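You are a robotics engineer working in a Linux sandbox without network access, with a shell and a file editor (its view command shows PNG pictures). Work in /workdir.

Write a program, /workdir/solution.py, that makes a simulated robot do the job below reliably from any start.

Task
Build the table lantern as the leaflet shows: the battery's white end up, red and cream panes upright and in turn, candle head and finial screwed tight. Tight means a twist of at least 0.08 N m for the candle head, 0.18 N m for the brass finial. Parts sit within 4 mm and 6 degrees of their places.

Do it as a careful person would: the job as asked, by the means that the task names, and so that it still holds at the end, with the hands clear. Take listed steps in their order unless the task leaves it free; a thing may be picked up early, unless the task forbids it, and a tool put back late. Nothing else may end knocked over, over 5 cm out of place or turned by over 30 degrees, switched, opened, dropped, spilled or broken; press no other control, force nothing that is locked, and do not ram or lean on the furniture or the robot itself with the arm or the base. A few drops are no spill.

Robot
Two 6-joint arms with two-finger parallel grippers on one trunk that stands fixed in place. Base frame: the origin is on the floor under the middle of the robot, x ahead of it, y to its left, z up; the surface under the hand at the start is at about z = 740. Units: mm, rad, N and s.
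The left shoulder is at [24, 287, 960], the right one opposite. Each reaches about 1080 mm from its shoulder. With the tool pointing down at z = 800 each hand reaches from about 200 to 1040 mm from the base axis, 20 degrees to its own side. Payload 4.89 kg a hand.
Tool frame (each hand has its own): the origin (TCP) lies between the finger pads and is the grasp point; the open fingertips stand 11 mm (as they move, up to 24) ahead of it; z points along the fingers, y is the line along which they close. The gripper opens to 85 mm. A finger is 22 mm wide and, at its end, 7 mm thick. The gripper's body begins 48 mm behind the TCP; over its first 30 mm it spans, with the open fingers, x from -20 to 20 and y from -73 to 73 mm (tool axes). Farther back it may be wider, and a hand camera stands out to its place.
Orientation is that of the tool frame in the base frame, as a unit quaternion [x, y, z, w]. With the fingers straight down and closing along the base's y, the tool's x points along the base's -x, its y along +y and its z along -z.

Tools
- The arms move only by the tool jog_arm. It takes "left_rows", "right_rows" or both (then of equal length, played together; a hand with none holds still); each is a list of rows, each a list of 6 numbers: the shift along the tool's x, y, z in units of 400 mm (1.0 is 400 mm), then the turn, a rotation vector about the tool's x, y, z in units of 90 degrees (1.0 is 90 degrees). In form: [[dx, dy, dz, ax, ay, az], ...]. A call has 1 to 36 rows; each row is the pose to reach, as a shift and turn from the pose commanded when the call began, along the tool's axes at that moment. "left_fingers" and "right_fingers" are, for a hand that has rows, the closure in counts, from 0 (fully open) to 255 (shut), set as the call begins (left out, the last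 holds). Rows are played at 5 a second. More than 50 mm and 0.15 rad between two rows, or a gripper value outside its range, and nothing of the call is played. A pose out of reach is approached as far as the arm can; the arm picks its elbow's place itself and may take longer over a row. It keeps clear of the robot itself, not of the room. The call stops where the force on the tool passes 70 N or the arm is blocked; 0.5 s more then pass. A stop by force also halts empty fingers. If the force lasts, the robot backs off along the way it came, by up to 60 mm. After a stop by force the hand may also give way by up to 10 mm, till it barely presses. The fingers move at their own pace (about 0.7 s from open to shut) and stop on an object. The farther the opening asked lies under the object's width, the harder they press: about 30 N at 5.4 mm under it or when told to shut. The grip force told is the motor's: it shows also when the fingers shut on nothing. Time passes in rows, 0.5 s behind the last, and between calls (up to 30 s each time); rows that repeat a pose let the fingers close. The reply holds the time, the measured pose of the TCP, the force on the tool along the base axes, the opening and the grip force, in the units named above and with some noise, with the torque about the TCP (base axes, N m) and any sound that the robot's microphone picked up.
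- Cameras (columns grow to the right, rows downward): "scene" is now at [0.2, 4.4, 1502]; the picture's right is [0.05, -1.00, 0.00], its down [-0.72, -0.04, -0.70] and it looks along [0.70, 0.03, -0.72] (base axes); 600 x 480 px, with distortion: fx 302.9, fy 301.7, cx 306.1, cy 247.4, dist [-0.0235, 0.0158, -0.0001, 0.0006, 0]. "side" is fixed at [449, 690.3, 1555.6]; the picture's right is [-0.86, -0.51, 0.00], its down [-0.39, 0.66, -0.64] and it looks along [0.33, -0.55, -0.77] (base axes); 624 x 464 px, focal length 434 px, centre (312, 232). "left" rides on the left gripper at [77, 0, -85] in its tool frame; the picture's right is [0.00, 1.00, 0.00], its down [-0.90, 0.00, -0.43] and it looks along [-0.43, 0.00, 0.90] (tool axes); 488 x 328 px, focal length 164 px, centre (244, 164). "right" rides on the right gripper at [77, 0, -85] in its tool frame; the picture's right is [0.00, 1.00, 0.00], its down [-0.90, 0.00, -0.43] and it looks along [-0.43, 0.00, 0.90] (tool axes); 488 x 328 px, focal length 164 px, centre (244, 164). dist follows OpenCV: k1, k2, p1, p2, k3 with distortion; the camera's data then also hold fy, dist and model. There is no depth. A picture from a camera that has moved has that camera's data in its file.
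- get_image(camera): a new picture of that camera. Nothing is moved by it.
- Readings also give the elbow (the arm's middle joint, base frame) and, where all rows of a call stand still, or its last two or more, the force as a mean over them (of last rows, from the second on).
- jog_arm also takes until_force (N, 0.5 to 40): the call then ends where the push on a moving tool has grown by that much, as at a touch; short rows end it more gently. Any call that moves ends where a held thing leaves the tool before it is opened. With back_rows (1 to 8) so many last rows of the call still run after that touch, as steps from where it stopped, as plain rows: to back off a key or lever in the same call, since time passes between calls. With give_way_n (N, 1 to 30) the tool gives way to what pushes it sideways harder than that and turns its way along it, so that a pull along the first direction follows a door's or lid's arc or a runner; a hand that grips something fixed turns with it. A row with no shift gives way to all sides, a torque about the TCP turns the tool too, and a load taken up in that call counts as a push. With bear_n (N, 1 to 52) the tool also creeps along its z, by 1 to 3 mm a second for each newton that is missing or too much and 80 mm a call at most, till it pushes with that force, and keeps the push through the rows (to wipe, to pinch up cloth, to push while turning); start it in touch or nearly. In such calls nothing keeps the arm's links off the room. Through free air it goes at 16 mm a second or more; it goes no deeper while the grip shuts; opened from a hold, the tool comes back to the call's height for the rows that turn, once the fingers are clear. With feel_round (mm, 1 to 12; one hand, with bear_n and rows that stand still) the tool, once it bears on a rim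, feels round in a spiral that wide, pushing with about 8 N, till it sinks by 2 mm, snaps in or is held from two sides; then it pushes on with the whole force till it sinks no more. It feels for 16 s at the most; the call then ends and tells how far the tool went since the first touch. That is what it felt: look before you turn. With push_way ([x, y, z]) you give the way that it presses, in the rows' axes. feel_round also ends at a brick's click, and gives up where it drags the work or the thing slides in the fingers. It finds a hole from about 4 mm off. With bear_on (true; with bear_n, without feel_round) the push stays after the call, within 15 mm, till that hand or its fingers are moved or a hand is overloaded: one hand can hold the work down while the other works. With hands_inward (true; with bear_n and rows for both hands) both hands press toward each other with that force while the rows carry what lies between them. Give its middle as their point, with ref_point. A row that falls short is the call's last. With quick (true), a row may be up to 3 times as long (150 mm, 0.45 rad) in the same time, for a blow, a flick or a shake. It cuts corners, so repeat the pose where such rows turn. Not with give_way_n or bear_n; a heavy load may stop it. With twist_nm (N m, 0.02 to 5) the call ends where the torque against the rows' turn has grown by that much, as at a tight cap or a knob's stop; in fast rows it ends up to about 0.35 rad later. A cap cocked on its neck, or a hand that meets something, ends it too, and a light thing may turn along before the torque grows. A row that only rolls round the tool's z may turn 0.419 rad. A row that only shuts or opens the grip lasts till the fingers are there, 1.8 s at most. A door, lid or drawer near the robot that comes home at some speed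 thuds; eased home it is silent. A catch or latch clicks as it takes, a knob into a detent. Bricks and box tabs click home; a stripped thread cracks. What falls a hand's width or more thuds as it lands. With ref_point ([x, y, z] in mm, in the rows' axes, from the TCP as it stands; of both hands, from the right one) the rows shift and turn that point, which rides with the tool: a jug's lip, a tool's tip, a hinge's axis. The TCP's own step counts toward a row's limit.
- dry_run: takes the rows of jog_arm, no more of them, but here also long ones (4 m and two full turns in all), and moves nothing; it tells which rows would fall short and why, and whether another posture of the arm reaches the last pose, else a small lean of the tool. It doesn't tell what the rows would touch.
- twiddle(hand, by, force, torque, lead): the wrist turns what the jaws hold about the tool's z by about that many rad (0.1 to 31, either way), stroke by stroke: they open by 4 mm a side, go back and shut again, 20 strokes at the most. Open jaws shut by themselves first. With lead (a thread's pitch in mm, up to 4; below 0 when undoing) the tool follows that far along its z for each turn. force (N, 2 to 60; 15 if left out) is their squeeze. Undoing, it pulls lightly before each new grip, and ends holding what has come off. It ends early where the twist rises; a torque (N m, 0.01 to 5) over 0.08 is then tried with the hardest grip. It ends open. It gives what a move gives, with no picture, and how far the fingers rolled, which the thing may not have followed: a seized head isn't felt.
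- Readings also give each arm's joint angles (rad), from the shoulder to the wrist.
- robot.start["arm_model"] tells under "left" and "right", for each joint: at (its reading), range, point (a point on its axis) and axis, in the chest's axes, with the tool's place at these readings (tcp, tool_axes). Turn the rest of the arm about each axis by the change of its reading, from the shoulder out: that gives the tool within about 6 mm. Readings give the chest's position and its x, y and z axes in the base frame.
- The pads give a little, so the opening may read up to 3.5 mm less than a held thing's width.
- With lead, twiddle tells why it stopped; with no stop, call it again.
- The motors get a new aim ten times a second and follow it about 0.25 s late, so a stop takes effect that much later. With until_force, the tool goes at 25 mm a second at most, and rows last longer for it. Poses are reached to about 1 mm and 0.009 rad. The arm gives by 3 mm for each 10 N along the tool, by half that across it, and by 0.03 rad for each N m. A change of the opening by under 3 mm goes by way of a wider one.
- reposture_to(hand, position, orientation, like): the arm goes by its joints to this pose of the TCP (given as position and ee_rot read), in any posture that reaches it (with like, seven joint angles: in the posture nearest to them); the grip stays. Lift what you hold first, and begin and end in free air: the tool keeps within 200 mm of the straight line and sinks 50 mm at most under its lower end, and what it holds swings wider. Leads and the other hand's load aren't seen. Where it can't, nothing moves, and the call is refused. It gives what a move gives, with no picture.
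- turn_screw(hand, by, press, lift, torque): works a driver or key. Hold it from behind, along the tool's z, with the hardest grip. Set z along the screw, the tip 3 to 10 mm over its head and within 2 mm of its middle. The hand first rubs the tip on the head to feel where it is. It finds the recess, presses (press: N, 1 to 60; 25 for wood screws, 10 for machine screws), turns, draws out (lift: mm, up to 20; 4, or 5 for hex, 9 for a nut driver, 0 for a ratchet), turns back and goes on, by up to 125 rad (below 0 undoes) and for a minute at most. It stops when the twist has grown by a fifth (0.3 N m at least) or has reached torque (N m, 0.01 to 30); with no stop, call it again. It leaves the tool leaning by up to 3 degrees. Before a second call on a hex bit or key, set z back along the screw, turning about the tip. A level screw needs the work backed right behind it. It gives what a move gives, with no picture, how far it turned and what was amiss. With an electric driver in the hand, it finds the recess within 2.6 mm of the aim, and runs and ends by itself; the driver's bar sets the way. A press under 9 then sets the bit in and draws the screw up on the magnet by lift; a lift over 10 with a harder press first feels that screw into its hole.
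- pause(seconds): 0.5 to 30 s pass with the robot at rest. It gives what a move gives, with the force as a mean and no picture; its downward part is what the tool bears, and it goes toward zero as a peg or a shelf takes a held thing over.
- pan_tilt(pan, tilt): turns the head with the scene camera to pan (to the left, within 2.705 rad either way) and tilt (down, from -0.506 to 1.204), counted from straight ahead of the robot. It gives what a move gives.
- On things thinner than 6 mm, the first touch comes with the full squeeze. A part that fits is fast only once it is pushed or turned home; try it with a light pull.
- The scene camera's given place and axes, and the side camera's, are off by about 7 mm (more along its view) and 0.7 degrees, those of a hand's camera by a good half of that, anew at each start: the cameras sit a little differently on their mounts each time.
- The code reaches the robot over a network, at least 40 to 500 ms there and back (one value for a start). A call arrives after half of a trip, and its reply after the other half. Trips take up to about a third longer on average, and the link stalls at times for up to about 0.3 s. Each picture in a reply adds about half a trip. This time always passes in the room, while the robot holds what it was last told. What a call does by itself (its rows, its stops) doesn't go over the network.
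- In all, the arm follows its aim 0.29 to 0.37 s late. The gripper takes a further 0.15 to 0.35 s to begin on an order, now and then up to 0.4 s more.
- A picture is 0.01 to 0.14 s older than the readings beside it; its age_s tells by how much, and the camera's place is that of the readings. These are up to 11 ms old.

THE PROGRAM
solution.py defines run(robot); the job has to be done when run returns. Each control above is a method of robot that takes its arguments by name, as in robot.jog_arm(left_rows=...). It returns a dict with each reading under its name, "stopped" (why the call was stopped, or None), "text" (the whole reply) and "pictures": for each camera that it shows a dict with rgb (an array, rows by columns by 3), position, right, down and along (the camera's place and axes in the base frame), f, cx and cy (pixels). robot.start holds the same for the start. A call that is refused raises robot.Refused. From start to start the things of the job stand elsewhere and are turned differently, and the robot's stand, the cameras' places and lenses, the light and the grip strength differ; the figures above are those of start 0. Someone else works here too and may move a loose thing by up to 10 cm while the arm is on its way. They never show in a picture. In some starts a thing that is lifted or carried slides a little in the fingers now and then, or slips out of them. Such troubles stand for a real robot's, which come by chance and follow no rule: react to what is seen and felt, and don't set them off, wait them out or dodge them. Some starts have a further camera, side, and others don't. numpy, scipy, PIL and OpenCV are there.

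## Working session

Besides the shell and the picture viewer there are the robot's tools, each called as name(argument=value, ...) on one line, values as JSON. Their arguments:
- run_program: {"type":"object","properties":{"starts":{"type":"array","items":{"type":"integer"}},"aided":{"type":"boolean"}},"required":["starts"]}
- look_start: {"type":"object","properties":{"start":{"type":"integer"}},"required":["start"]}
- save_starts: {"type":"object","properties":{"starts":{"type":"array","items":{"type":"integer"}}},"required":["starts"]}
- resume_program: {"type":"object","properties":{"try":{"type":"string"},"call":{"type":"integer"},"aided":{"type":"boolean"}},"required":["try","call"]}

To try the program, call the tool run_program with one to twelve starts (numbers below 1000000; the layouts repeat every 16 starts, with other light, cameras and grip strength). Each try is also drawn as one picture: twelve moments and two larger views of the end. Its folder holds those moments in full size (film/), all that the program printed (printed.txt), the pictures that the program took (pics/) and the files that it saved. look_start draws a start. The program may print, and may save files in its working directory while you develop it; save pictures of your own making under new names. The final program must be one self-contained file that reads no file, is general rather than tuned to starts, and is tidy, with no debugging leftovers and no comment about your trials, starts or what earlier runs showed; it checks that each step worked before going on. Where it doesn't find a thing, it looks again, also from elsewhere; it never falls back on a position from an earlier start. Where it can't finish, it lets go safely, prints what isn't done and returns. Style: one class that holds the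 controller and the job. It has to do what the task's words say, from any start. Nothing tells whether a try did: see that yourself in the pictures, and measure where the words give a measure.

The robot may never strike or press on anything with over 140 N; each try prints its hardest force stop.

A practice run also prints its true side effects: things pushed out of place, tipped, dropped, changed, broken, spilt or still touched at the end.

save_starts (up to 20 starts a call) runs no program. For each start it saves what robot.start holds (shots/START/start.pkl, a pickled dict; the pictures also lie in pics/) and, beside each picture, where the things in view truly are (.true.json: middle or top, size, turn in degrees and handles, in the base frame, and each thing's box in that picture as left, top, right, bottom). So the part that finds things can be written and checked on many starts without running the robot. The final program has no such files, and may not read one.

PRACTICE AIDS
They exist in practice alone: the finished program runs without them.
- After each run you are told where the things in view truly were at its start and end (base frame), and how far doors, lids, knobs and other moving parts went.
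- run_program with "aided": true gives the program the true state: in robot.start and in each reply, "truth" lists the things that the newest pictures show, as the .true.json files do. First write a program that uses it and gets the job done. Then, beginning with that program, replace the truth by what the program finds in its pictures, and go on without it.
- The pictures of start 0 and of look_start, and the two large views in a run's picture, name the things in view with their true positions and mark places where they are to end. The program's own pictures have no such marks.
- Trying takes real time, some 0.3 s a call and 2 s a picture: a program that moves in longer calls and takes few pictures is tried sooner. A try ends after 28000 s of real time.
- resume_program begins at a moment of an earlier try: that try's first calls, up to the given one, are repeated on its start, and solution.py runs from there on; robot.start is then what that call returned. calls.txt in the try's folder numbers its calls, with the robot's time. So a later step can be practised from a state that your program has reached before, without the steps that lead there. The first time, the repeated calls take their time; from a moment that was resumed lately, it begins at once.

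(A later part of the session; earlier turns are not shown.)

```bash
cd /workdir; sed -n 1,500p src/c_controller.py
```

```text
# ---------------------------------------------------------------- the job

def grip_rule(heights, width, yaws=range(0, 360, 15), tilts=(0, 15, 30), spare=24, lift=12, toppled=None):
    """Where and how a standing part is pinched, how much wider the jaws open, how far it is lifted,
    and the height, width and spare opening of the pinch if it has toppled."""
    return Record(heights=heights, width=width, yaws=yaws, tilts=tilts, spare=spare, lift=lift,
                  toppled=toppled or (heights[0], width, 16))


def seat_rule(entry, force, short=4.0, twist=None, lead=None):
    """The height from which a part goes straight down, its push, how far short it may stop,
    and for a screwed part the twist (N m) that it is given and its thread's pitch."""
    return Record(entry=entry, force=force, short=short, twist=twist, lead=lead)


GRIPS = {
    "base": grip_rule((48,), 25),
    "battery": grip_rule((42,), 14, toppled=(35, 14, 16)),
    "candle head": grip_rule((26,), 34, tilts=(0,)),
    "chimney": grip_rule((86,), 53, spare=22, toppled=(76, 53, 16)),
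    "post": grip_rule((120, 127), 19, yaws=(60, 90, 120, 240, 270, 300), spare=11, lift=30,
                      toppled=(105, 20, 20)),
    "pane": grip_rule((106, 114, 122), 4, yaws=(0, 180), spare=14, lift=28, toppled=(105, 60, 11)),
    "crown": grip_rule((42,), 24, yaws=range(0, 360, 60)),
    "roof": grip_rule((46,), 46, yaws=range(0, 360, 60), tilts=(0,)),
    "finial": grip_rule((19.5,), 26, tilts=(0,), toppled=(18, 26, 22)),
}
SEATS = {
    "battery": seat_rule(65, 6, short=12),
    "candle head": seat_rule(81, 5, short=8, twist=0.13, lead=1.5),
    "chimney": seat_rule(120, 6, short=3),
    "post": seat_rule(26, 10),
    "pane": seat_rule(152.5, 6, short=55),
    "crown": seat_rule(152.5, 10, short=3),
    "roof": seat_rule(220, 8),
    "finial": seat_rule(220.5, 5, short=10.5, twist=0.26, lead=1.25),
}
RACKS = {"post rack": ("post", POST_RACK, freedom(1.2, 1.2, 0, 0.7, 0.7, 1.5)),
         "pane rack": ("pane", PANE_RACK, freedom(0.8, 0.5, 0, 2.5, 0.3, 0.5))}
PROBES = [(0, 0), (0, 0), (0, 1.5), (0, -1.5), (1.5, 0), (-1.5, 0), (0, 0),
          (1.5, 2.6), (-1.5, -2.6), (-1.5, 2.6), (1.5, -2.6), (3, 0), (-3, 0)]
SURVEY_OFFSETS = [(0, 0), (110, -90), (-60, 80), (60, 150)]
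SAFE_HEIGHT = TABLE + 200
EDGE_GRIP_GAP = 42
ATTEMPTS = 7


class LanternBuilder:
    """Controls the two arms and builds the lantern with them."""

    def __init__(self, robot):
        self.robot = robot
        self.readings = dict(robot.start)
        self.aim = {hand: self.tool(hand) for hand in HANDS}
        self.lenses = {hand: Record(error=np.zeros(7), white=None) for hand in HANDS}
        self.parts = {}
        self.held = None
        self.overview = []
        self.table = None
        self.wall = np.inf
        self.panes = None  # dev

    # ------------------------------------------------------------ moving

    def call(self, control, **arguments):
        reply = getattr(self.robot, control)(**arguments)
        self.readings.update(reply)
        if self.held:
            self.set_pose(self.held.part, self.tool(self.held.hand) @ self.held.pose)
        return reply

    def tool(self, hand):
        rotation = Rotation.from_quat(self.readings[hand + "_ee_rot"])
        return twist(self.readings[hand + "_position"], rotation.as_rotvec())

    def opening(self, hand):
        return float(np.clip(self.readings[hand + "_grip_width"], 0, 85))

    def loaded(self, hand):
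        return bool(self.held) and self.held.hand == hand

    def play(self, hand, poses, **options):
        """Takes the tool through the poses. Gives the reason if the move was stopped."""
        stopped = None
        while poses and not stopped:
            batch, poses = poses[:20], poses[20:]
            steps = [inverse(self.aim[hand]) @ pose for pose in batch]
            rows = [np.r_[step[:3, 3] / 400, rotvec_of(step) / (np.pi / 2)].tolist() for step in steps]
            stopped = self.call("jog_arm", **{hand + "_rows": rows}, **options)["stopped"]
            miss = inverse(batch[-1]) @ self.tool(hand)
            arrived = np.linalg.norm(miss[:3, 3]) < 5 and np.linalg.norm(rotvec_of(miss)) < 0.02
            self.aim[hand] = batch[-1] if arrived and not stopped else self.tool(hand)
            if self.loaded(hand) and not self.holding(stopped):
                kind, self.held = self.held.part.kind, None
                raise RuntimeError(f"the {kind} slipped out of the fingers")
        return stopped

    def holding(self, stopped):
        """Whether the last move's readings say that the part is still in the fingers."""
        narrowed = self.held.width - self.opening(self.held.hand)
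        return "left the tool" not in (stopped or "") and narrowed < min(self.held.width / 2, 9)

    def glide(self, hand, *goals, step=40):
        """Moves through free air, in straight lines from goal to goal."""
        poses = [self.aim[hand]]
        for goal in goals:
            poses += straight_way(hand, poses[-1], goal, step)
        stopped = self.play(hand, poses[1:] + poses[-1:])
        if stopped:
            raise RuntimeError(f"the {hand} arm was stopped: {stopped}")

    def feel(self, hand, goal, force, step):
        """Moves toward the goal until the tool meets this force. Tells whether it did."""
        return bool(self.play(hand, straight_way(hand, self.aim[hand], goal, step), until_force=force))

    def rise(self, hand, height, step=12):
        self.glide(hand, shift(z=height) @ self.aim[hand], step=step)

    def lower(self, hand, depth, force, step=2.5):
        return self.feel(hand, shift(z=-depth) @ self.aim[hand], force, step)

    def settle(self, hand, goal, tip=(0, 0, 0), tolerance=0.6):
        """Corrects the tool's pose until a point that rides with it is where the goal puts it."""
        for _ in range(8):
            tool = self.tool(hand)
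            miss, lean = carry(goal, tip) - carry(tool, tip), rotvec_of(goal @ inverse(tool))
            if np.hypot(*miss[:2]) < tolerance and abs(miss[2]) < 1.2 and np.linalg.norm(lean) < 0.009:
                break
            self.aim[hand] = tool
            better = nudged(tool, np.r_[miss, lean * (np.linalg.norm(lean) > 0.005)], carry(tool, tip))
            self.play(hand, straight_way(hand, tool, better, 10))
            tolerance += 0.04
        self.aim[hand] = self.tool(hand)

    def set_jaws(self, hand, opening):
        counts = int(np.clip(round(255 * (1 - opening / 85.5)), 0, 255))
        self.play(hand, [self.aim[hand]] * 2, **{hand + "_fingers": counts})

    def room(self, hand, pose, opening, solids):
        """The distance from the hand, the wrist and what is held to the table, the wall and solids."""
        points, room = hand_skin(int(np.ceil(opening / 2) * 2))
        if self.loaded(hand):
            skin = carry(self.held.pose, MODELS[self.held.part.kind].skin)
            points, room = np.r_[points, skin], np.r_[room, np.full(len(skin), 2)]
        points, room = np.r_[carry(pose, points), posture(hand, pose).joints], np.r_[room, 65, 65, 65]
        heights = points[:, 2] - TABLE
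        fingertip = room == 0
        least = min(np.where(fingertip, 20 * (heights + 1), heights - room).min(),
                    (self.wall - points[:, 1] - room).min())
        return min(least, clearance(points, room, solids)) if least > -3 else least

    def reachable(self, hand, pose):
        """The pose, drawn in as far as the arm's reach and the wall on the left need."""
        for _ in range(2):
            pose = shift(y=min(0.0, self.wall - 75 - posture(hand, pose).joints[:, 1].max())) @ pose
        return within_reach(hand, pose)

    def travel(self, hand, goal):
        """Parks the other hand and takes this one to the goal, or as near as it can get."""
        self.park(HANDS[hand == "left"])
        self.cross(hand, self.reachable(hand, goal))

    def park(self, hand):
        if np.linalg.norm(self.aim[hand][:3, 3] - PARKED[hand][:3, 3]) > 20:
            self.cross(hand, PARKED[hand])

    def cross(self, hand, goal):
        """Goes up, across and down to the goal, by the lowest way that is well clear."""
        start, opening, loaded = self.aim[hand], self.opening(hand), self.loaded(hand)
        solids, margin = self.obstacles(), 35 if loaded and self.held.part.kind == "pane" else 22
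        ends = min(25, *(self.room(hand, pose, opening, solids) - 3 for pose in (start, goal)))
        lowest = max(start[2, 3], goal[2, 3])
        if not loaded and np.linalg.norm((goal - start)[:2, 3]) > 30:
            lowest = max(lowest, SAFE_HEIGHT)
        best = None
        for height in lowest + np.array([0, 15, 30, 60, 90, 120, 160, 200, 250]):
            tops = [self.reachable(hand, shift(z=height - pose[2, 3]) @ pose) for pose in (start, goal)]
            up, across, down = (min(self.room(hand, pose, opening, solids)
                                    for pose in straight_way(hand, *leg, 30))
                                for leg in zip([start, *tops], [*tops, goal]))
            spare = min(across - margin, min(up, down) - ends)
            if best is None or spare > best[0] + 0.5:
                best = spare, across, tops
            if spare >= 0:
                break
        if best[1] < 3:
            raise RuntimeError(f"the {hand} arm finds no clear way")
        self.glide(hand, *best[2], goal, step=28 if loaded else 45)

    # ------------------------------------------------------------ what is where

    def members(self, frame):
        return [part for part in self.parts.values() if part.frame is frame]

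    def shape_of(self, frame):
        return assembly(MODELS[frame.kind], [(MODELS[part.kind], inverse(frame.pose) @ part.pose)
                                             for part in self.members(frame)])

    def set_pose(self, frame, pose):
        for part in self.members(frame):
            part.pose = pose @ inverse(frame.pose) @ part.pose
        frame.pose = pose

    def others(self, *left_out):
        return [part for part in self.parts.values()
                if not any(one is part or one is part.frame for one in left_out)]

    def obstacles(self, *left_out, with_held=False):
        left_out += (self.held.part,) if self.held and not with_held else ()
        return [planes for part in self.others(*left_out)
                for planes in carried_planes(MODELS[part.kind], part.pose)]

    def free_table(self, *movable):
        """For each cell, its distance from the table's rim and from all but the movable parts."""
        free = self.table > 0
        for part in self.others(*movable):
            sides = ConvexHull(carry(part.pose, MODELS[part.kind].skin)[:, :2]).equations
            free &= (GRID[..., :2] @ sides[:, :2].T + sides[:, 2]).max(axis=-1) > 0
        return depth_inside(free)

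    def free_spots(self, part, hand):
        """Some roomy places on the table, well within the hand's reach."""
        room = np.minimum(self.free_table(part), 75)
        merit = np.where((room > MODELS[part.kind].radius + 10) & (GRID[..., 1] < self.wall - 230),
                         room - 0.4 * np.maximum(away(SHOULDERS[hand]) - 660, 0)
                         - 0.01 * away(part.pose[:3, 3]), -np.inf)
        spots = []
        while len(spots) < 6 and merit.max() > -60:
            spots.append(GRID.reshape(-1, 3)[merit.argmax()])
            merit[away(spots[-1]) < 55] = -np.inf
        return spots

    # ------------------------------------------------------------ looking

    def look(self, hand):
        picture = self.robot.get_image(camera=hand)["pictures"][hand]
        view = make_view(picture, self.lenses[hand], self.opening(hand))
        if self.loaded(hand):
            self.set_pose(self.held.part, view.tool @ self.held.pose)
        return view

    def look_from(self, hand, pose):
        self.travel(hand, pose)
        if self.opening(hand) < 80:
            self.set_jaws(hand, 85)
        return self.look(hand)

    def survey(self, offset=(0, 0)):
        """Looks over the whole table from high up, with both hands."""
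        def station(hand, x, y, tilt):
            return self.look_from(hand, shift(x + offset[0], y + offset[1], 1110) @ downward(0, tilt))

        self.overview = [station("right", 620, -300, 12), station("right", 650, -20, 8),
                         station("left", 600, 120, 12), station("left", 730, 400, 5)]
        if self.table is None:
            corner = table_corner(self.overview)
            self.table = np.minimum(GRID[..., :2] - corner, corner + TABLE_SIZE - GRID[..., :2]).min(axis=-1)
            self.wall = corner[1] + TABLE_SIZE[1] + 15
        self.overview.append(station("left", 600, min(self.wall - 190, 640), 12))

    def candidates(self, part, views, near=False):
        """Fits at the places on the table where the views may show the part standing, best first."""
        shape, others = self.shape_of(part), self.others(part)
        solids = self.obstacles(part, with_held=True)

        def allowed(places):
            free = on_grid(self.table, places) > -10
            if near:
                free &= np.linalg.norm((places - part.pose[:3, 3])[:, :2], axis=1) < 130
            for planes in solids:
                free &= ((places + (0, 0, 5)) @ planes[:, :3].T + planes[:, 3]).max(axis=1) \
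                    > min(shape.radius / 2, 20)
            return free

        corners = [carry(other.pose, solid) for other in others for solid in MODELS[other.kind].solids]
        masked = [without(view, corners) for view in views] if shape.radius < 50 else views
        count = 1 if shape.radius > 50 else 2 if near else 5
        found = []
        for colour, pose in colour_candidates(shape, yaw_of(part.pose), masked, allowed, count):
            fit = fit_pose(shape, pose, views, freedom(8, 8, yaw=3 * bool(shape.period)), solids)
            self.note("  candidate", part.kind, round(colour, 2), fit)  # dev
            if colour > 0.15 and fit.support > 0.35:
                found.append((colour + fit.support, fit))
        return [fit for _, fit in sorted(found, key=lambda entry: -entry[0])]

    def track(self, part, view, spread=3.0):
        """Measures a resting part anew, also if it has moved. Tells whether the view shows it."""
        shape = MODELS[part.kind] if part.kind in RACKS else self.shape_of(part)
        solids = self.obstacles(part, with_held=True)
        if part.kind in RACKS:
            solids += [planes for member in self.members(part)
                       for planes in carried_planes(MODELS[member.kind], member.pose)]
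        yaw = spread / 2 * bool(shape.period) if standing(part.pose) else spread * 50 / shape.height
        spread, pivot = freedom(spread, spread, yaw=yaw), (0, 0, shape.height / 2)
        fit = fit_pose(shape, part.pose, [view], spread, solids, pivot)
        if fit.support < 0.6 and fit.seen > 12 and standing(part.pose) and part.kind not in ("post", "pane"):
            self.note("  poor", part.kind, fit)  # dev
            for found in self.candidates(part, [view], near=True):
                found = fit_pose(shape, found.pose, [view], spread, solids)
                if found.support > max(fit.support + 0.1, 0.55) and found.seen > 12:
                    fit = found
        self.note("  track", part.kind, fit, fit.pose[:2, 3] - part.pose[:2, 3])  # dev
        if fit.support > 0.45:
            self.set_pose(part, fit.pose)
        return fit.support > 0.45

    def track_members(self, rack, view):
        """Measures how each part stands in its rack."""
        for part in self.members(rack):
            spread = np.kron(np.eye(2), part.pose[:3, :3]) @ RACKS[rack.kind][2]
            fit = fit_pose(MODELS[part.kind], part.pose, [view], spread, self.obstacles(part))
            self.note("  in rack", fit, fit.pose[:3, 3] - part.pose[:3, 3])  # dev
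            if fit.support > 0.55 and fit.seen > 20:
                part.pose = fit.pose

    def viewpoint(self, hand, target, height, yaw, tilt=0):
        """A pose from which the hand looks along its fingers at the target; None if there is none."""
        pose = shift(*target) @ downward(yaw, tilt) @ shift(z=-height)
        fits = posture(hand, pose).spare > 0 and abs(posture(hand, pose).roll) < 168
        return pose if fits and self.room(hand, pose, self.opening(hand), self.obstacles()) > 20 else None

    def nearer_hand(self, place):
        return min(HANDS, key=lambda hand: np.linalg.norm(place - SHOULDERS[hand]))

    def look_closely(self, part):
        """Looks at a part from above, with the hand that reaches it best."""
        hand = self.nearer_hand(part.pose[:3, 3])
        height = max(SAFE_HEIGHT, TABLE + self.shape_of(part).height + 60)
        solids, best = self.obstacles(part), None
        heading = posture(hand, part.pose @ downward()).heading
        for yaw in heading + np.array([0, 40, -40, 80, -80, 120, -120, 160, -160]):
            pose = self.reachable(hand, shift(*part.pose[:2, 3], height) @ downward(yaw))
            eye, skin = carry(pose, CAMERA_MOUNT[:3, 3]), carry(part.pose, MODELS[part.kind].skin)
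            shown = 1 - np.mean(np.any([hidden(skin, eye, planes, 0) for planes in solids], axis=0))
            score = shown - abs(yaw - heading) / 2000 + min(self.room(hand, pose, 85, solids) - 20, 0)
            if best is None or score > best[0]:
                best = score, pose
        return self.look_from(hand, best[1])

    def circle(self, place, height=SAFE_HEIGHT, radius=35):
        """Views of a place on the table from three sides."""
        hand, solids, views = self.nearer_hand(place), self.obstacles(), []
        heading = posture(hand, shift(*place) @ downward()).heading
        for yaw in heading + np.array([-115, 0, 115]):
            poses = [self.reachable(hand, shift(*place[:2], height + more) @ downward(yaw) @ shift(x=radius))
                     for more in range(0, 240, 30)]
            views.append(self.look_from(hand, max(poses, key=lambda pose: min(self.room(hand, pose, 85, solids), 25) // 5)))
        return views

    def find(self, part):
        """Finds a standing part in the overview, looking again from elsewhere if need be."""
        for offset in SURVEY_OFFSETS:
            if any(offset):
                self.survey(offset)
            for fit in self.candidates(part, self.overview)[:3]:
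                self.set_pose(part, fit.pose)
                if MODELS[part.kind].radius > 35 or self.track(part, self.look_closely(part), 5):
                    return
        raise RuntimeError(f"the {part.kind} was not found")

    def add(self, kind):
        part = self.parts[kind] = Record(kind=kind, pose=np.eye(4), frame=None)
        if kind in RACKS:
            member, seats, _ = RACKS[kind]
            for number, seat in enumerate(seats):
                self.parts[f"{member} {number}"] = Record(kind=member, pose=seat, frame=part)
        self.find(part)

    def relocate(self, part):
        """Looks for a rack or the base where it was, and then all over the table."""
        if not self.track(part, self.look_closely(part), 5):
            self.survey()
            self.find(part)

    def fit_freely(self, part, pose, views):
        """Fits a part near any pose, and lays it on the table if the views agree with that."""
        shape, solids = MODELS[part.kind], self.obstacles(part)
        pivot, roll, sway = (0, 0, shape.height / 2), 6 * bool(shape.period), 300 / max(shape.height, 50)
        spread = freedom(4, 4, 5, sway, sway, roll, axes=pose)
        fit = fit_pose(shape, pose, views, spread, solids, pivot)
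        if part.kind == "post":
            spread = freedom(1.5, 1.5, 3, 1, 1, 10, axes=fit.pose)
            fit = max((fit_pose(shape, fit.pose @ turn("z", angle), views, spread, solids, pivot)
                       for angle in range(0, 360, 30)), key=lambda one: one.support)
        rest = resting(shape, fit.pose)
        if np.abs(carry(rest, shape.skin) - carry(fit.pose, shape.skin)).max() < 12:
            spread = freedom(2, 2, yaw=roll / 2 if standing(rest) else 3)
            laid = fit_pose(shape, rest, views, spread, solids, pivot)
            fit = laid if laid.support > fit.support - 0.08 else fit
        return fit

    def loose_fits(self, part, views, hints, place, reach):
        """Fits of a part that may lie anyhow near a place or at one of the hints, best first."""
        shape, looks = MODELS[part.kind], LOOKS.get(part.kind)
        if looks:
            alike = [other for other in self.others(part) if MODELS[other.kind].height > 90
                     or any(colour in looks[0][0] for colour, _, _ in MODELS[other.kind].colours)]
            corners = [carry(other.pose, solid) for other in alike for solid in MODELS[other.kind].solids]
            masked = [without(view, corners) for view in views]
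            top = GRID[self.table > 0][:, :2]
            low, high = np.maximum(place[:2] - reach, top.min(axis=0)), np.minimum(place[:2] + reach, top.max(axis=0))
            guesses = toppled_candidates(shape, looks, masked, low, np.maximum(low, high), 3)
        else:
            guesses = [fit.pose for fit in self.candidates(part, views)]
        if part.kind in ("battery", "candle head", "finial"):
            guesses += [flipped(shape, pose) for pose in guesses]
        fits = [self.fit_freely(part, pose, views) for pose in guesses + hints]
        for fit in fits:
            colour = looks_score(looks, fit.pose[None], masked)[0] if looks else 0.5
            fit.merit = fit.support + 0.7 * max(colour, 0)
            self.note("  loose", part.kind, fit, round(colour, 2))  # dev
        return sorted((fit for fit in fits if fit.seen > 12), key=lambda fit: -fit.merit)

    def search(self, part, seats=()):
        """Finds a loose part, in whatever pose it has come to rest."""
        shape, last = MODELS[part.kind], part.pose
        hints = [last, *seats]
        places, seen, offsets = [middle_of(shape, last)], [], list(SURVEY_OFFSETS[:3])
        part.pose = np.eye(4)
        while len(seen) < 7 and (places or offsets):
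            if places:
                seen.append(places.pop(0))
                views = self.circle(seen[-1], max(SAFE_HEIGHT, seen[-1][2] + shape.height / 2 + 40))
                fits = self.loose_fits(part, views, hints, seen[-1], 320)
                if fits and fits[0].support > 0.55 and fits[0].merit > 0.75:
                    if np.linalg.norm(middle_of(shape, fits[0].pose)[:2] - seen[-1][:2]) < 70:
                        part.pose = self.top_end(part, fits[0].pose, views)
                        self.note("FOUND", part.kind, fits[0], P(part.pose))  # dev
                        return
            else:
                self.survey(offsets.pop(0))
                fits = self.loose_fits(part, self.overview, [], last[:3, 3], 2000)
            for fit in fits[:2]:
                place = middle_of(shape, fit.pose)
                if fit.merit > 0.55 and all(np.linalg.norm((place - other)[:2]) > 60 for other in seen + places):
                    places.append(place)
        raise LookupError(f"the {part.kind} was not found")

    def top_end(self, part, pose, views):
        """The pose, turned end for end where the part's shape doesn't tell which end is the top."""
        if part.kind == "pane":
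            keep = picture_is_upright(pose, views)
        elif part.kind in ("post", "chimney"):
            toward = unit(SHOULDERS[self.nearer_hand(pose[:3, 3])] - pose[:3, 3])
            keep = pose[:3, 2] @ (toward * (1, 1, 0) + 6 * UP) > 0
        else:
            keep = True
        return pose if keep else flipped(MODELS[part.kind], pose)

    def view_base(self, hand):
        """Views of the base from all round, as far as the hand gets there."""
        base, views = self.parts["base"], []
        heading = posture(hand, base.pose @ downward()).heading
        for yaw, height, tilt in ((0, 230, 0), (-75, 200, 0), (-155, 190, 0), (-90, 110, 0), (-50, 120, 30),
                                  (0, 95, 0), (50, 120, 30), (85, 110, 0), (160, 130, 0), (80, 220, 0)):
            poses = (self.viewpoint(hand, base.pose[:3, 3] + (0, 0, 10), height + more, heading + yaw,
                                    tilt + lean) for lean in (0, 15, 30) for more in (0, 40, 80))
            pose = next((pose for pose in poses if pose is not None), None)
            if pose is not None:
                view, before = self.look_from(hand, pose), base.pose[:3, 3]
                self.track(base, view, 4)
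                views = views + [view] if np.linalg.norm(base.pose[:3, 3] - before) < 20 else [view]
        return views

    def calibrate_camera(self, hand):
        """Corrects a hand camera's mounting errors. Tells whether it had views from all round."""
        base, lens = self.parts["base"], self.lenses[hand]
        for _ in range(3):
            views, error, solids = self.view_base(hand), lens.error, self.obstacles(base)
            if len(views) < 3:
                return False
            pose = calibrate(MODELS["base"], base.pose, views, solids)
            fits = [fit_pose(MODELS["base"], pose, [view], freedom(0.3, 0.3), solids, search=False)
                    for view in views]
            self.note("calibrated", hand, len(views), lens.error * (1, 1, 1, 1e3, 1e3, 1e3, 100), np.array([fit.support for fit in fits]))  # dev
            if min(fit.support for fit in fits) > 0.6:
                self.set_pose(base, pose)
                return len(views) > 8
            lens.error = error
            self.relocate(base)
        return False

    def sort_panes(self):
        """The panes in the order in which they are set in: the three red ones, then the cream ones."""
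        rack = self.parts["pane rack"]
        self.relocate(rack)
        hand = self.nearer_hand(rack.pose[:3, 3])
        views = [self.look_from(hand, shift(*carry(rack.pose, (0, side, 0))[:2], SAFE_HEIGHT) @ downward())
                 for side in (0, -70, 70)]
        self.track_members(rack, views[0])

        def redness(pane):
            face, values = carry(pane.pose, sheet((-22, -8, 8, 22), range(35, 120, 10))), []
            for view in views:
                eye, pixels = camera_of(view)[:3, 3], project(view, face)
                covered = np.any([hidden(face, eye, planes, 2) for planes in self.obstacles(pane)], axis=0)
                slant = np.abs(unit(face - eye) @ pane.pose[:3, 1])
                shown = in_picture(view, pixels) & ~covered & ~behind_gripper(view, face, 3) & (slant > 0.15)
```

```bash
cd /workdir; sed -n 500,990p src/c_controller.py
```

```text
                shown = in_picture(view, pixels) & ~covered & ~behind_gripper(view, face, 3) & (slant > 0.15)
                values += list(sample(colour_maps(view)["red"], pixels[None])[0, shown])
            self.note("  redness", len(values), np.mean(values or [0.3]))  # dev
            return np.mean(values or [0.3])

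        panes = self.members(rack)
        red = np.argsort(np.argsort([-redness(pane) for pane in panes])) < 3
        return [panes[k] for k in np.argsort(~red, kind="stable")]

    # ------------------------------------------------------------ picking up

    def comfort(self, hand, pose, opening, solids, rise):
        """What a pose costs in reach, wrist roll and room, with a rise above it; inf if barred."""
        stance, raised = posture(hand, pose), posture(hand, shift(z=rise) @ pose)
        spare = min(stance.spare, raised.spare)
        if spare < 0 or abs(stance.roll) > 168 or lean_of(pose) < 100:
            return np.inf
        room = self.room(hand, pose, opening, solids)
        return np.inf if room < 1.5 else (max(0, 25 - spare) + 3 * max(0, 15 - room)
                                          + abs(stance.roll) / 30)

    def grasps(self, kind, pose):
        """The ways to pinch a part in this pose; tool is the tool's pose in the part's frame."""
        rule = GRIPS[kind]
        if standing(pose):
            for height, tilt, yaw in itertools.product(rule.heights, rule.tilts, rule.yaws):
                cost = tilt + 2.5 * (height - rule.heights[0]) + 8 * (kind == "post" and yaw % 180 != 90)
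                tool = shift(z=height) @ downward(yaw, tilt) @ shift(z=12 - fingertips(rule.width))
                yield Record(tool=tool, pinch=UP * height, width=rule.width, slack=3,
                             opening=rule.width + rule.spare, cost=cost)
            return
        height, width, spare = rule.toppled
        across = pose[:3, 0] if kind == "pane" else unit(np.cross(UP, pose[:3, 2]))
        ways = ring(12, 1, 0) @ pose[:3, :3].T if kind != "pane" and pose[2, 2] < -0.9 else (across, -across)
        for way, tilt in itertools.product(ways, (0, 15, 30, 45, 58, -15, -30, -45, -58)):
            tool, down = shift(*carry(pose, UP * height)), unit(way * way[2] - UP)
            tool[:3, :3] = np.c_[np.cross(way, down), way, down]
            tool = tool @ turn("y", -tilt) @ shift(z=12 - fingertips(width))
            lowest = carry(tool, np.concatenate(hand_solids(width)[:2]))[:, 2].min()
            tool = inverse(pose) @ shift(z=max(0.0, TABLE - 0.3 - lowest)) @ tool
            yield Record(tool=tool, pinch=UP * height, width=width, slack=10, opening=width + spare,
                         cost=0.5 * abs(tilt) + 12 * (tilt < 0))

    def plan_grasp(self, part, starts, goals, rise):
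        """The best grasp that takes the part from one of the starts to one of the goals, or None."""
        solids, known, best = self.obstacles(part), {}, Record(cost=np.inf)

        def costs(hand, grasp, poses, rise):
            for tool in np.reshape(poses, (-1, 4, 4)) @ grasp.tool:
                key = hand, (tool.round(2) + 0.0).tobytes()
                if key not in known:
                    known[key] = self.comfort(hand, tool, grasp.opening, solids, rise)
                yield known[key]

        grasps = list(self.grasps(part.kind, starts[0])) if starts else []
        for hand, grasp in itertools.product(HANDS, grasps):
            if grasp.cost < best.cost:
                taking = list(costs(hand, grasp, starts, GRIPS[part.kind].lift + 5))
                cost = grasp.cost + min(taking)
                if cost < best.cost:
                    cost += min(costs(hand, grasp, goals, rise), default=np.inf)
                if cost < best.cost:
                    best = Record(**{**vars(grasp), "cost": cost}, hand=hand, start=starts[np.argmin(taking)])
        self.note("plan", part.kind, len(starts), len(goals), best.cost < np.inf and (best.hand, P(best.tool), P(best.start @ best.tool), round(best.cost)))  # dev
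        return best if best.cost < np.inf else None

    def headroom(self, part, grasp):
        """How far above the grasp the fingers are clear of the part."""
        return carry(part.pose, MODELS[part.kind].skin)[:, 2].max() + 26 - carry(part.pose, grasp.pinch)[2]

    def sight(self, part, view, spread):
        """Checks that the view shows the part where the hand is going, and measures it."""
        before = part.pose[:3, 3]
        if not self.track(part.frame or part, view, spread):
            raise RuntimeError(f"the {part.kind} is not where it was")
        if part.frame:
            self.track_members(part.frame, view)
        if np.linalg.norm(part.pose[:3, 3] - before) > 15:
            raise RuntimeError(f"the {part.kind} has moved")

    def approach(self, part, grasp):
        """Brings the open jaws over a part, measuring it on the way."""
        hand, above, solids = grasp.hand, self.headroom(part, grasp), self.obstacles()

        def over(height):
            return self.reachable(hand, shift(z=height) @ part.pose @ grasp.tool)

        near = max(above + np.arange(0, 200, 15),
                   key=lambda height: min(self.room(hand, over(height), 85, solids), 8))
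        high = max(near + 20, SAFE_HEIGHT - over(0)[2, 3])
        self.sight(part, self.look_from(hand, over(high)), 4)
        self.glide(hand, over(near))
        self.sight(part, self.look(hand), 2)

    def pinch(self, part, grasp):
        """Lowers the jaws round a part and shuts them."""
        hand, pose = grasp.hand, part.pose @ grasp.tool
        self.set_jaws(hand, grasp.opening)
        self.settle(hand, self.reachable(hand, shift(z=self.headroom(part, grasp)) @ pose), tolerance=1.0)
        if self.feel(hand, pose, 6, 4) and self.tool(hand)[2, 3] > pose[2, 3] + 3:
            raise RuntimeError(f"the fingers met something at the {part.kind}")
        self.settle(hand, pose)
        self.set_jaws(hand, 0)
        self.note("  gripped", self.opening(hand), self.readings[hand + "_gripper_force"], self.readings[hand + "_wrist_force"])  # dev
        if not -min(grasp.slack + 1, grasp.width / 2) < self.opening(hand) - grasp.width < grasp.slack:
            raise RuntimeError(f"the {part.kind} was missed")

    def pick(self, part, grasp):
        """Takes a part up. If it slides far in the fingers, it is set back."""
        hand, lift = grasp.hand, GRIPS[part.kind].lift
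        self.approach(part, grasp)
        self.pinch(part, grasp)
        pose = inverse(self.tool(hand)) @ part.pose
        pose = shift(y=-carry(pose, grasp.pinch)[1]) @ pose
        self.held = Record(part=part, hand=hand, grasp=grasp, pose=pose, first=pose, width=self.opening(hand))
        frame, part.frame, rest = part.frame, None, part.pose
        self.rise(hand, lift, step=8)
        self.measure_held(self.look(hand))
        if self.slid() > self.headroom(part, grasp) / 4:
            self.lower(hand, lift + 3, 4)
            self.release()
            part.frame = frame
            self.set_pose(part, rest)
            raise RuntimeError(f"the {part.kind} slid in the fingers and was set back")

    def take(self, part, goals, rise):
        """Takes a part up in a grip with which it can come down on a goal from the rise above it."""
        for _ in range(4):
            ready = standing(part.pose) or part.kind == "pane"
            final = goals if standing(part.pose) else [shift(z=EDGE_GRIP_GAP) @ goal for goal in goals]
            grasp = ready and self.plan_grasp(part, [part.pose], final, rise)
            if grasp:
                return self.pick(part, grasp)
            self.rearrange(part, final, rise)
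        raise RuntimeError(f"no hand can take the {part.kind} to its place")

    def rearrange(self, part, final, rise):
        """Stands a part on a free spot or, failing that, lays it so that it can be stood up."""
        shape, spots = MODELS[part.kind], self.free_spots(part, self.nearer_hand(part.pose[:3, 3]))
        goals, grasp = [upright(*spot, yaw) for spot in spots for yaw in range(0, 360, 20)], None
        if part.kind != "pane":
            final, rise = goals, 20
            grasp = self.plan_grasp(part, [part.pose], goals, rise)
        if not grasp:
            flat, solids = lying(shape, part.pose), self.obstacles(part)
            flat = shift(*-middle_of(shape, flat)[:2], -TABLE) @ flat
            starts = [goal @ flat for goal in goals]
            starts = [pose for pose in starts if clearance(carry(pose, shape.skin), 0, solids) > 12
                      and on_grid(self.table, carry(pose, shape.skin)).min() > 10]
            after = self.plan_grasp(part, starts, final, rise)
            goals = [after.start] if after else []
            grasp = self.plan_grasp(part, [part.pose], goals, 20)
        if not grasp:
            raise RuntimeError(f"no hand can take the {part.kind} as it lies")
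        self.pick(part, grasp)
        self.put_down(goals)
        self.search(part)

    def backdrop(self, tool):
        """The share of the held part's lower edges that the camera sees against the bare table."""
        shape = MODELS[self.held.part.kind]
        points = carry(tool @ self.held.pose, shape.skin[shape.skin[:, 2] < 20][::3])
        eye = carry(tool, CAMERA_MOUNT[:3, 3])
        behind = eye + (points - eye) * (eye[2] - TABLE - 1) / np.maximum(eye[2] - points[:, 2:], 1)
        covered = [hidden(behind, eye, planes, 6) for planes in self.obstacles()]
        return np.mean((on_grid(self.table, behind) > 0) & ~np.any(covered, axis=0))

    def measure_held(self, view):
        """Measures the upright part in the fingers: it may have slid down in them, or swung."""
        held, solids = self.held, self.obstacles()
        shape, pose = MODELS[held.part.kind], view.tool @ held.pose
        if not standing(pose):
            return
        slides = np.arange(-2.25, 36, 0.75)
        scores = [height_support(shape, shift(z=-slide) @ pose, view, solids) + 0.12 * (abs(slide) < 2)
                  for slide in slides]
        slide = slides[np.argmax(scores)] * (max(scores) > 0.5)
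        pinch, yaw = held.grasp.pinch, 0.4 * bool(shape.period)
        still = freedom(0.25, 0.25, 0.5, 0.12, 0.08, yaw, axes=view.tool)
        swung = freedom(1.5, 0.3, 1.5, 0.3, 3, yaw, axes=view.tool)
        clear = held.grasp.width > 5 and (shape.radius > 50 or self.backdrop(view.tool) > 0.8)
        fits = [fit_pose(shape, shift(z=-slide) @ pose, [view], spread, solids, pinch, spread is swung)
                for spread in ((still, swung) if clear else (still,))]
        fit = fits[int(np.argmax([fit.support - 0.08 * k for k, fit in enumerate(fits)]))]
        change = inverse(view.tool) @ fit.pose  # dev
        self.note("  in hand", slide, round(max(scores), 2), np.array([one.support for one in fits]), "pinch", carry(change, pinch) - carry(held.first, pinch), "foot", change[:3, 3] - held.first[:3, 3], np.degrees(rotvec_of(change @ inverse(held.first))))  # dev
        if fit.support > 0.4:
            held.pose = inverse(view.tool) @ fit.pose
            self.set_pose(held.part, fit.pose)

    def slid(self):
        """How far the held part has slid in the fingers."""
        held = self.held
        return (carry(held.pose, held.grasp.pinch) - carry(held.first, held.grasp.pinch))[2]

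    # ------------------------------------------------------------ setting down

    def like_poses(self, kind, pose):
        return [pose @ turn("z", yaw) for yaw in np.arange(0, 360, MODELS[kind].period or 15)]

    def best_goal(self, goals, rise):
        """Of the goals, the one that suits the hand as it holds the part."""
        held, solids = self.held, self.obstacles()
        self.held = None
        costs = [min(self.comfort(held.hand, pose @ inverse(held.pose), held.grasp.opening, solids, rise), 500)
                 - min(posture(held.hand, pose @ inverse(held.pose)).spare, 0)
                 + abs(wrap(yaw_of(pose @ inverse(held.pose)) - yaw_of(self.aim[held.hand]))) / 60 for pose in goals]
        self.held = held
        return goals[int(np.argmin(costs))]

    def release(self):
        """Opens the jaws and lifts them clear of the part."""
        held, self.held = self.held, None
        self.set_jaws(held.hand, held.grasp.opening)
        self.rise(held.hand, self.headroom(held.part, held.grasp) + 6)

    def touch_down(self, goals):
        """Lowers the held part until it rests on the table at one of the goals, and gives that."""
        held, goal = self.held, self.best_goal(goals, 20)
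        self.travel(held.hand, shift(z=30) @ goal @ inverse(held.pose))
        self.measure_held(self.look(held.hand))
        tool = goal @ inverse(held.pose)
        touched = self.feel(held.hand, shift(z=5) @ tool, 4, 3) or self.lower(held.hand, 40, 3, step=1.2)
        self.note("  put down", touched, P(held.part.pose), self.readings[held.hand + "_wrist_force"])  # dev
        self.set_pose(held.part, resting(MODELS[held.part.kind], held.part.pose))
        return goal

    def put_down(self, goals):
        part = self.held.part
        self.touch_down(goals)
        rest = part.pose
        self.release()
        self.set_pose(part, rest)

    def regrip(self):
        """Rests the held pane on the table between loosened jaws, which undoes a slide or a swing."""
        held, hand = self.held, self.held.hand
        spots = self.free_spots(held.part, hand)
        self.touch_down([upright(*spot, yaw) for spot in spots for yaw in range(0, 360, 30)])
        rest, self.held = held.part.pose, None
        self.set_jaws(hand, held.width + 5)
        self.feel(hand, upright(*rest[:3, 3], yaw_of(rest)) @ held.grasp.tool, 6, 3)
        self.set_jaws(hand, 0)
        held.pose = held.first = inverse(held.grasp.tool)
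        self.held = held
        self.rise(hand, 15, step=8)
        view = self.look(hand)
        fit = fit_pose(MODELS["pane"], held.part.pose, [view], freedom(4, 0.2, axes=held.part.pose))
        self.note("  regripped", fit, (inverse(held.part.pose) @ fit.pose)[:3, 3])  # dev
        held.pose = inverse(view.tool) @ fit.pose

    def step_aside(self):
        """Takes the held part beside the base, to where the camera sees both of them well."""
        hand, solids = self.held.hand, self.obstacles()
        places = [self.reachable(hand, shift(*offset) @ self.aim[hand])
                  for radius in (130, 180) for offset in ring(12, radius, 20)]
        places = [pose for pose in places if self.room(hand, pose, self.opening(hand), solids) > 15]

        def merit(pose):
            beside = carry(inverse(pose), self.parts["base"].pose[:3, 3])
            return self.backdrop(pose) + abs(beside[1]) / 600

        if places:
            self.travel(hand, max(places, key=merit))
            self.take_stock(hand)

    def take_stock(self, hand, spread=2.0):
        """Measures the base and the held part. Tells whether the base is in sight and at its place."""
        view, base = self.look(hand), self.parts["base"]
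        before = base.pose[:3, 3]
        shown = self.track(base, view, spread)
        self.measure_held(view)
        return shown and np.linalg.norm(base.pose[:3, 3] - before) < 10

    def set_in(self, seat):
        """Lowers the held part on its seat, trying round about if it meets a rim; gives the seat."""
        base, held = self.parts["base"], self.held
        hand, kind, rule = held.hand, held.part.kind, SEATS[held.part.kind]
        rise, gap = rule.entry - seat[2, 3], EDGE_GRIP_GAP * (held.grasp.width != GRIPS[kind].width)
        goals = self.like_poses(kind, base.pose @ seat @ shift(z=gap))
        seat = inverse(base.pose) @ self.best_goal(goals, rise + 12 - gap) @ shift(z=-gap)

        def tool_over(x, y, height):
            return base.pose @ seat @ shift(x, y, height) @ inverse(held.pose)

        def height_left():
            return held.part.pose[2, 3] - TABLE - seat[2, 3]

        for attempt, (x, y) in enumerate(PROBES):
            force = rule.force * (1 + attempt / 12)
            if (x, y) == (0, 0):
                if attempt:
                    self.regrip() if held.grasp.width < 5 else self.step_aside()
                for _ in range(3):
                    self.travel(hand, tool_over(0, 0, rise + 32))
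                    if self.take_stock(hand):
                        break
            touched = self.feel(hand, tool_over(x, y, rise + 2), 4, 4)
            if not touched:
                self.settle(hand, tool_over(x, y, rise + 2), held.pose[:3, 3])
                first = (inverse(base.pose @ seat) @ held.part.pose)[:3, 3]  # dev
                touched = rise > 20 and self.lower(hand, 9, force, step=1.3)
            if not touched:
                touched = self.lower(hand, height_left() - (gap or -8), force, step=2.5 if rise < 30 else 4)
            self.take_stock(hand, 1)
            self.note("DOWN", kind, attempt, touched, locals().get("first"), (inverse(base.pose @ seat) @ held.part.pose)[:3, 3])  # dev
            if height_left() < rule.short and (touched or kind == "pane"):
                return seat
            self.rise(hand, max(rise - height_left(), 0) + 8, step=8)
        raise RuntimeError(f"the {kind} does not go into its place")

    def screw(self):
        """Turns the held part until it is tight, and lets it go."""
        held, slid, self.held = self.held, self.slid(), None
        rule, tight = SEATS[held.part.kind], False
        if slid > 2:
            self.set_jaws(held.hand, held.grasp.width + 10)
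            self.lower(held.hand, slid, 4)
        for _ in range(5):
            if not tight:
                reply = self.call("twiddle", hand=held.hand, by=25, force=15, torque=rule.twist, lead=rule.lead)
                self.aim[held.hand], tight = self.tool(held.hand), "torque asked for" in reply["text"]
                self.note("  twiddle", self.aim[held.hand][:3, 3] - self.parts["base"].pose[:3, 3])  # dev
        self.set_jaws(held.hand, held.grasp.opening)
        self.rise(held.hand, self.headroom(held.part, held.grasp) + 6)
        if not tight:
            raise RuntimeError(f"the {held.part.kind} does not get tight")

    def seat_of(self, part, seat):
        """The like pose of the seat that the part is in, or None if it isn't there."""
        shape, base = MODELS[part.kind], self.parts["base"]
        poses = self.like_poses(part.kind, seat) if shape.period else [seat]
        points = shape.skin if shape.period else sheet([0], (0, shape.height))
        return next((pose for pose in poses if np.abs(carry(base.pose @ pose, points)
                                                      - carry(part.pose, points)).max() < 3.5), None)

    def install(self, part, seat):
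        """Takes a part to its seat on the base, and checks that it sits there."""
        base, rule = self.parts["base"], SEATS[part.kind]
        if self.held or rule.twist or self.seat_of(part, seat) is None:
            if not self.held:
                self.take(part, self.like_poses(part.kind, base.pose @ seat), rule.entry - seat[2, 3] + 12)
            hand, seat = self.held.hand, self.set_in(seat)
            self.screw() if rule.twist else self.release()
            part.pose, view = base.pose @ seat, self.look(hand)
            part.frame = base
            self.track(base, view, 5 if rule.twist else 2)
            part.frame = None
            fit = fit_pose(MODELS[part.kind], part.pose, [view], freedom(0.7, 0.7, 1, 0.3, 0.3, 1),
                           self.obstacles(part))
            self.note("SEATED", part.kind, fit, fit.pose[:3, 3] - part.pose[:3, 3])  # dev
            if fit.support < (0.5 if rule.twist else 0.68):
                raise RuntimeError(f"the {part.kind} is not seen in its place")
        part.frame, part.pose = base, base.pose @ self.seat_of(part, seat)

    def square_up(self):
        """Measures the roof against the base, and turns it back if tightening has twisted the posts."""
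        base, roof = self.parts["base"], self.parts["roof"]
        seat = inverse(base.pose) @ roof.pose
        for attempt in range(3):
            views = self.circle(base.pose[:3, 3], TABLE + 290, 110)
            lower, upper = (fit_pose(MODELS[part.kind], part.pose, views, freedom(2, 2, yaw=2.5),
                                     [planes for other in self.parts.values() if other is not part
                                      for planes in carried_planes(MODELS[other.kind], other.pose)])
                            for part in (base, roof))
            self.set_pose(base, lower.pose)
            error = inverse(base.pose @ seat) @ upper.pose
            self.note("SQUARE", lower, upper, P(error))  # dev
            if abs(yaw_of(error)) < 2.5 and np.hypot(*error[:2, 3]) < 2.5 or attempt == 2:
                return abs(yaw_of(error)) < 6 and np.hypot(*error[:2, 3]) < 4
            twisted = Record(kind="roof", pose=upper.pose)
            grasp = self.plan_grasp(roof, [upper.pose], [roof.pose], 5)
            self.travel(grasp.hand, shift(z=70) @ upper.pose @ grasp.tool)
            self.pinch(twisted, grasp)
            self.feel(grasp.hand, roof.pose @ grasp.tool, 12, 1)
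            self.set_jaws(grasp.hand, grasp.opening)
            self.rise(grasp.hand, 70)

    # ------------------------------------------------------------ the site

    def move(self, part, place):
        """Stands a part at another place on the table."""
        goals = self.like_poses(part.kind, place)
        if not self.held:
            self.take(part, goals, 20)
        hand = self.held.hand
        self.put_down(goals)
        self.sight(part, self.look(hand), 3)

    def make_site(self):
        """Clears a place that both arms reach well, and stands the base there."""
        base = self.parts["base"]
        needs = {"battery": 125, "candle head": 132, "chimney": 140, "finial": 158, "roof": 210}
        loose = [self.parts[kind] for kind in needs]
        left, right = (away(SHOULDERS[hand]) for hand in HANDS)
        cost = (1.5 * np.maximum(left - 750, 0) + 0.8 * np.maximum(right - 775, 0)
                + 0.02 * away(base.pose[:3, 3]) + 22 * (away(base.pose[:3, 3]) > 4))
        for part in loose:
            cost += (away(part.pose[:3, 3]) < needs[part.kind]) * (70 if part.kind == "roof" else 25)
        cost += 5 * np.maximum(108 - self.free_table(base, *loose), 0)
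        cost += 5 * np.maximum(200 - away(self.parts["crown"].pose[:3, 3]), 0)
        site = GRID.reshape(-1, 3)[cost.argmin()]
        self.note("site", site, cost.min(), on_grid(left, site), on_grid(right, site))  # dev
        for part in loose:
            if np.linalg.norm(part.pose[:2, 3] - site[:2]) < needs[part.kind]:
                room = self.free_table(part) - MODELS[part.kind].radius
                cost = (away(part.pose[:3, 3]) + 8 * np.maximum(45 - room, 0) + 50 * np.maximum(10 - room, 0)
                        + 20 * np.maximum(needs[part.kind] + 20 - away(site), 0)
                        + 5 * np.maximum(np.minimum(left, right) - 800, 0))
                place = upright(*GRID.reshape(-1, 3)[cost.argmin()], yaw_of(part.pose))
                self.note("park", part.kind, place[:3, 3], cost.min())  # dev
                self.persist(self.move, part, place)
        if np.linalg.norm(base.pose[:2, 3] - site[:2]) > 4:
            toward = site - SHOULDERS["right"]
            self.persist(self.move, base, upright(*site, np.degrees(np.arctan2(toward[1], toward[0]))))

    # ------------------------------------------------------------ mishaps

    def persist(self, step, part, place):
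        """Does a step with a part. After a mishap it takes stock and begins the step anew."""
        for attempt in range(ATTEMPTS):
            try:
                if attempt:
                    self.recover(part, [self.parts["base"].pose @ place] if step == self.install else [])
                return step(part, place)
            except RuntimeError as mishap:
                print(f"{mishap}; looking again")
                self.mark(f"mishap {self.calls}")  # dev
        raise RuntimeError(f"the {part.kind} could not be handled")

    def withdraw(self):
        """Opens the empty jaws that are down at the work, and lifts them clear."""
        for hand in HANDS:
            if not self.loaded(hand) and self.opening(hand) < 80:
                self.set_jaws(hand, self.opening(hand) + 14)
            if self.aim[hand][2, 3] < SAFE_HEIGHT + 100:
                height = max(SAFE_HEIGHT - self.aim[hand][2, 3], 40)
                self.glide(hand, self.reachable(hand, shift(z=height) @ self.aim[hand]), step=15)

    def recover(self, part, seats):
        """Finds out where a part is after a mishap. One that is still held is put down first."""
        if self.held and standing(part.pose) and part.kind != "pane":
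            spots = self.free_spots(part, self.held.hand)
            if spots:
                self.put_down([upright(*spot, yaw) for spot in spots for yaw in range(0, 360, 30)])
        self.withdraw()
        if part.frame:
            self.relocate(part.frame)
        elif not self.held:
            self.search(part, seats)

    # ------------------------------------------------------------ the whole job

    def prepare(self):
        for hand in HANDS:
            self.rise(hand, max(1120 - self.aim[hand][2, 3], 0), step=40)
        self.survey()
        for kind in ("base", "leaflet", "post rack", "pane rack", "crown", "roof", "block"):
            self.add(kind)
        rough = [hand for hand in HANDS if not self.calibrate_camera(hand)]
        for kind in ("chimney", "candle head", "finial", "battery"):
            self.add(kind)
        self.mark("found")  # dev
        self.make_site()
        for hand in rough:
            self.calibrate_camera(hand)
        self.mark("cal")  # dev

    def build(self):
        parts, base = self.parts, self.parts["base"]
        steps = [(parts["battery"], shift(z=32.5)), (parts["candle head"], shift(z=54.3)),
                 (parts["chimney"], shift(z=26))]
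        steps += [(parts[f"post {k}"], seat) for k, seat in enumerate(POST_SEATS)]
        for part, seat in steps:
            if part.frame is not base:
                self.persist(self.install, part, seat)
                self.mark(self.name(part))
        self.panes = self.panes or self.sort_panes()
        steps = list(zip(self.panes, PANE_SEATS[::2] + PANE_SEATS[1::2]))
        steps += [(parts["crown"], shift(z=142)), (parts["roof"], shift(z=160)), (parts["finial"], shift(z=206))]
        for part, seat in steps:
            if part.frame is not base:
                self.persist(self.install, part, seat)
                self.mark(self.name(part))
        self.note("square", self.square_up())
        for hand in HANDS:
            self.park(hand)
```

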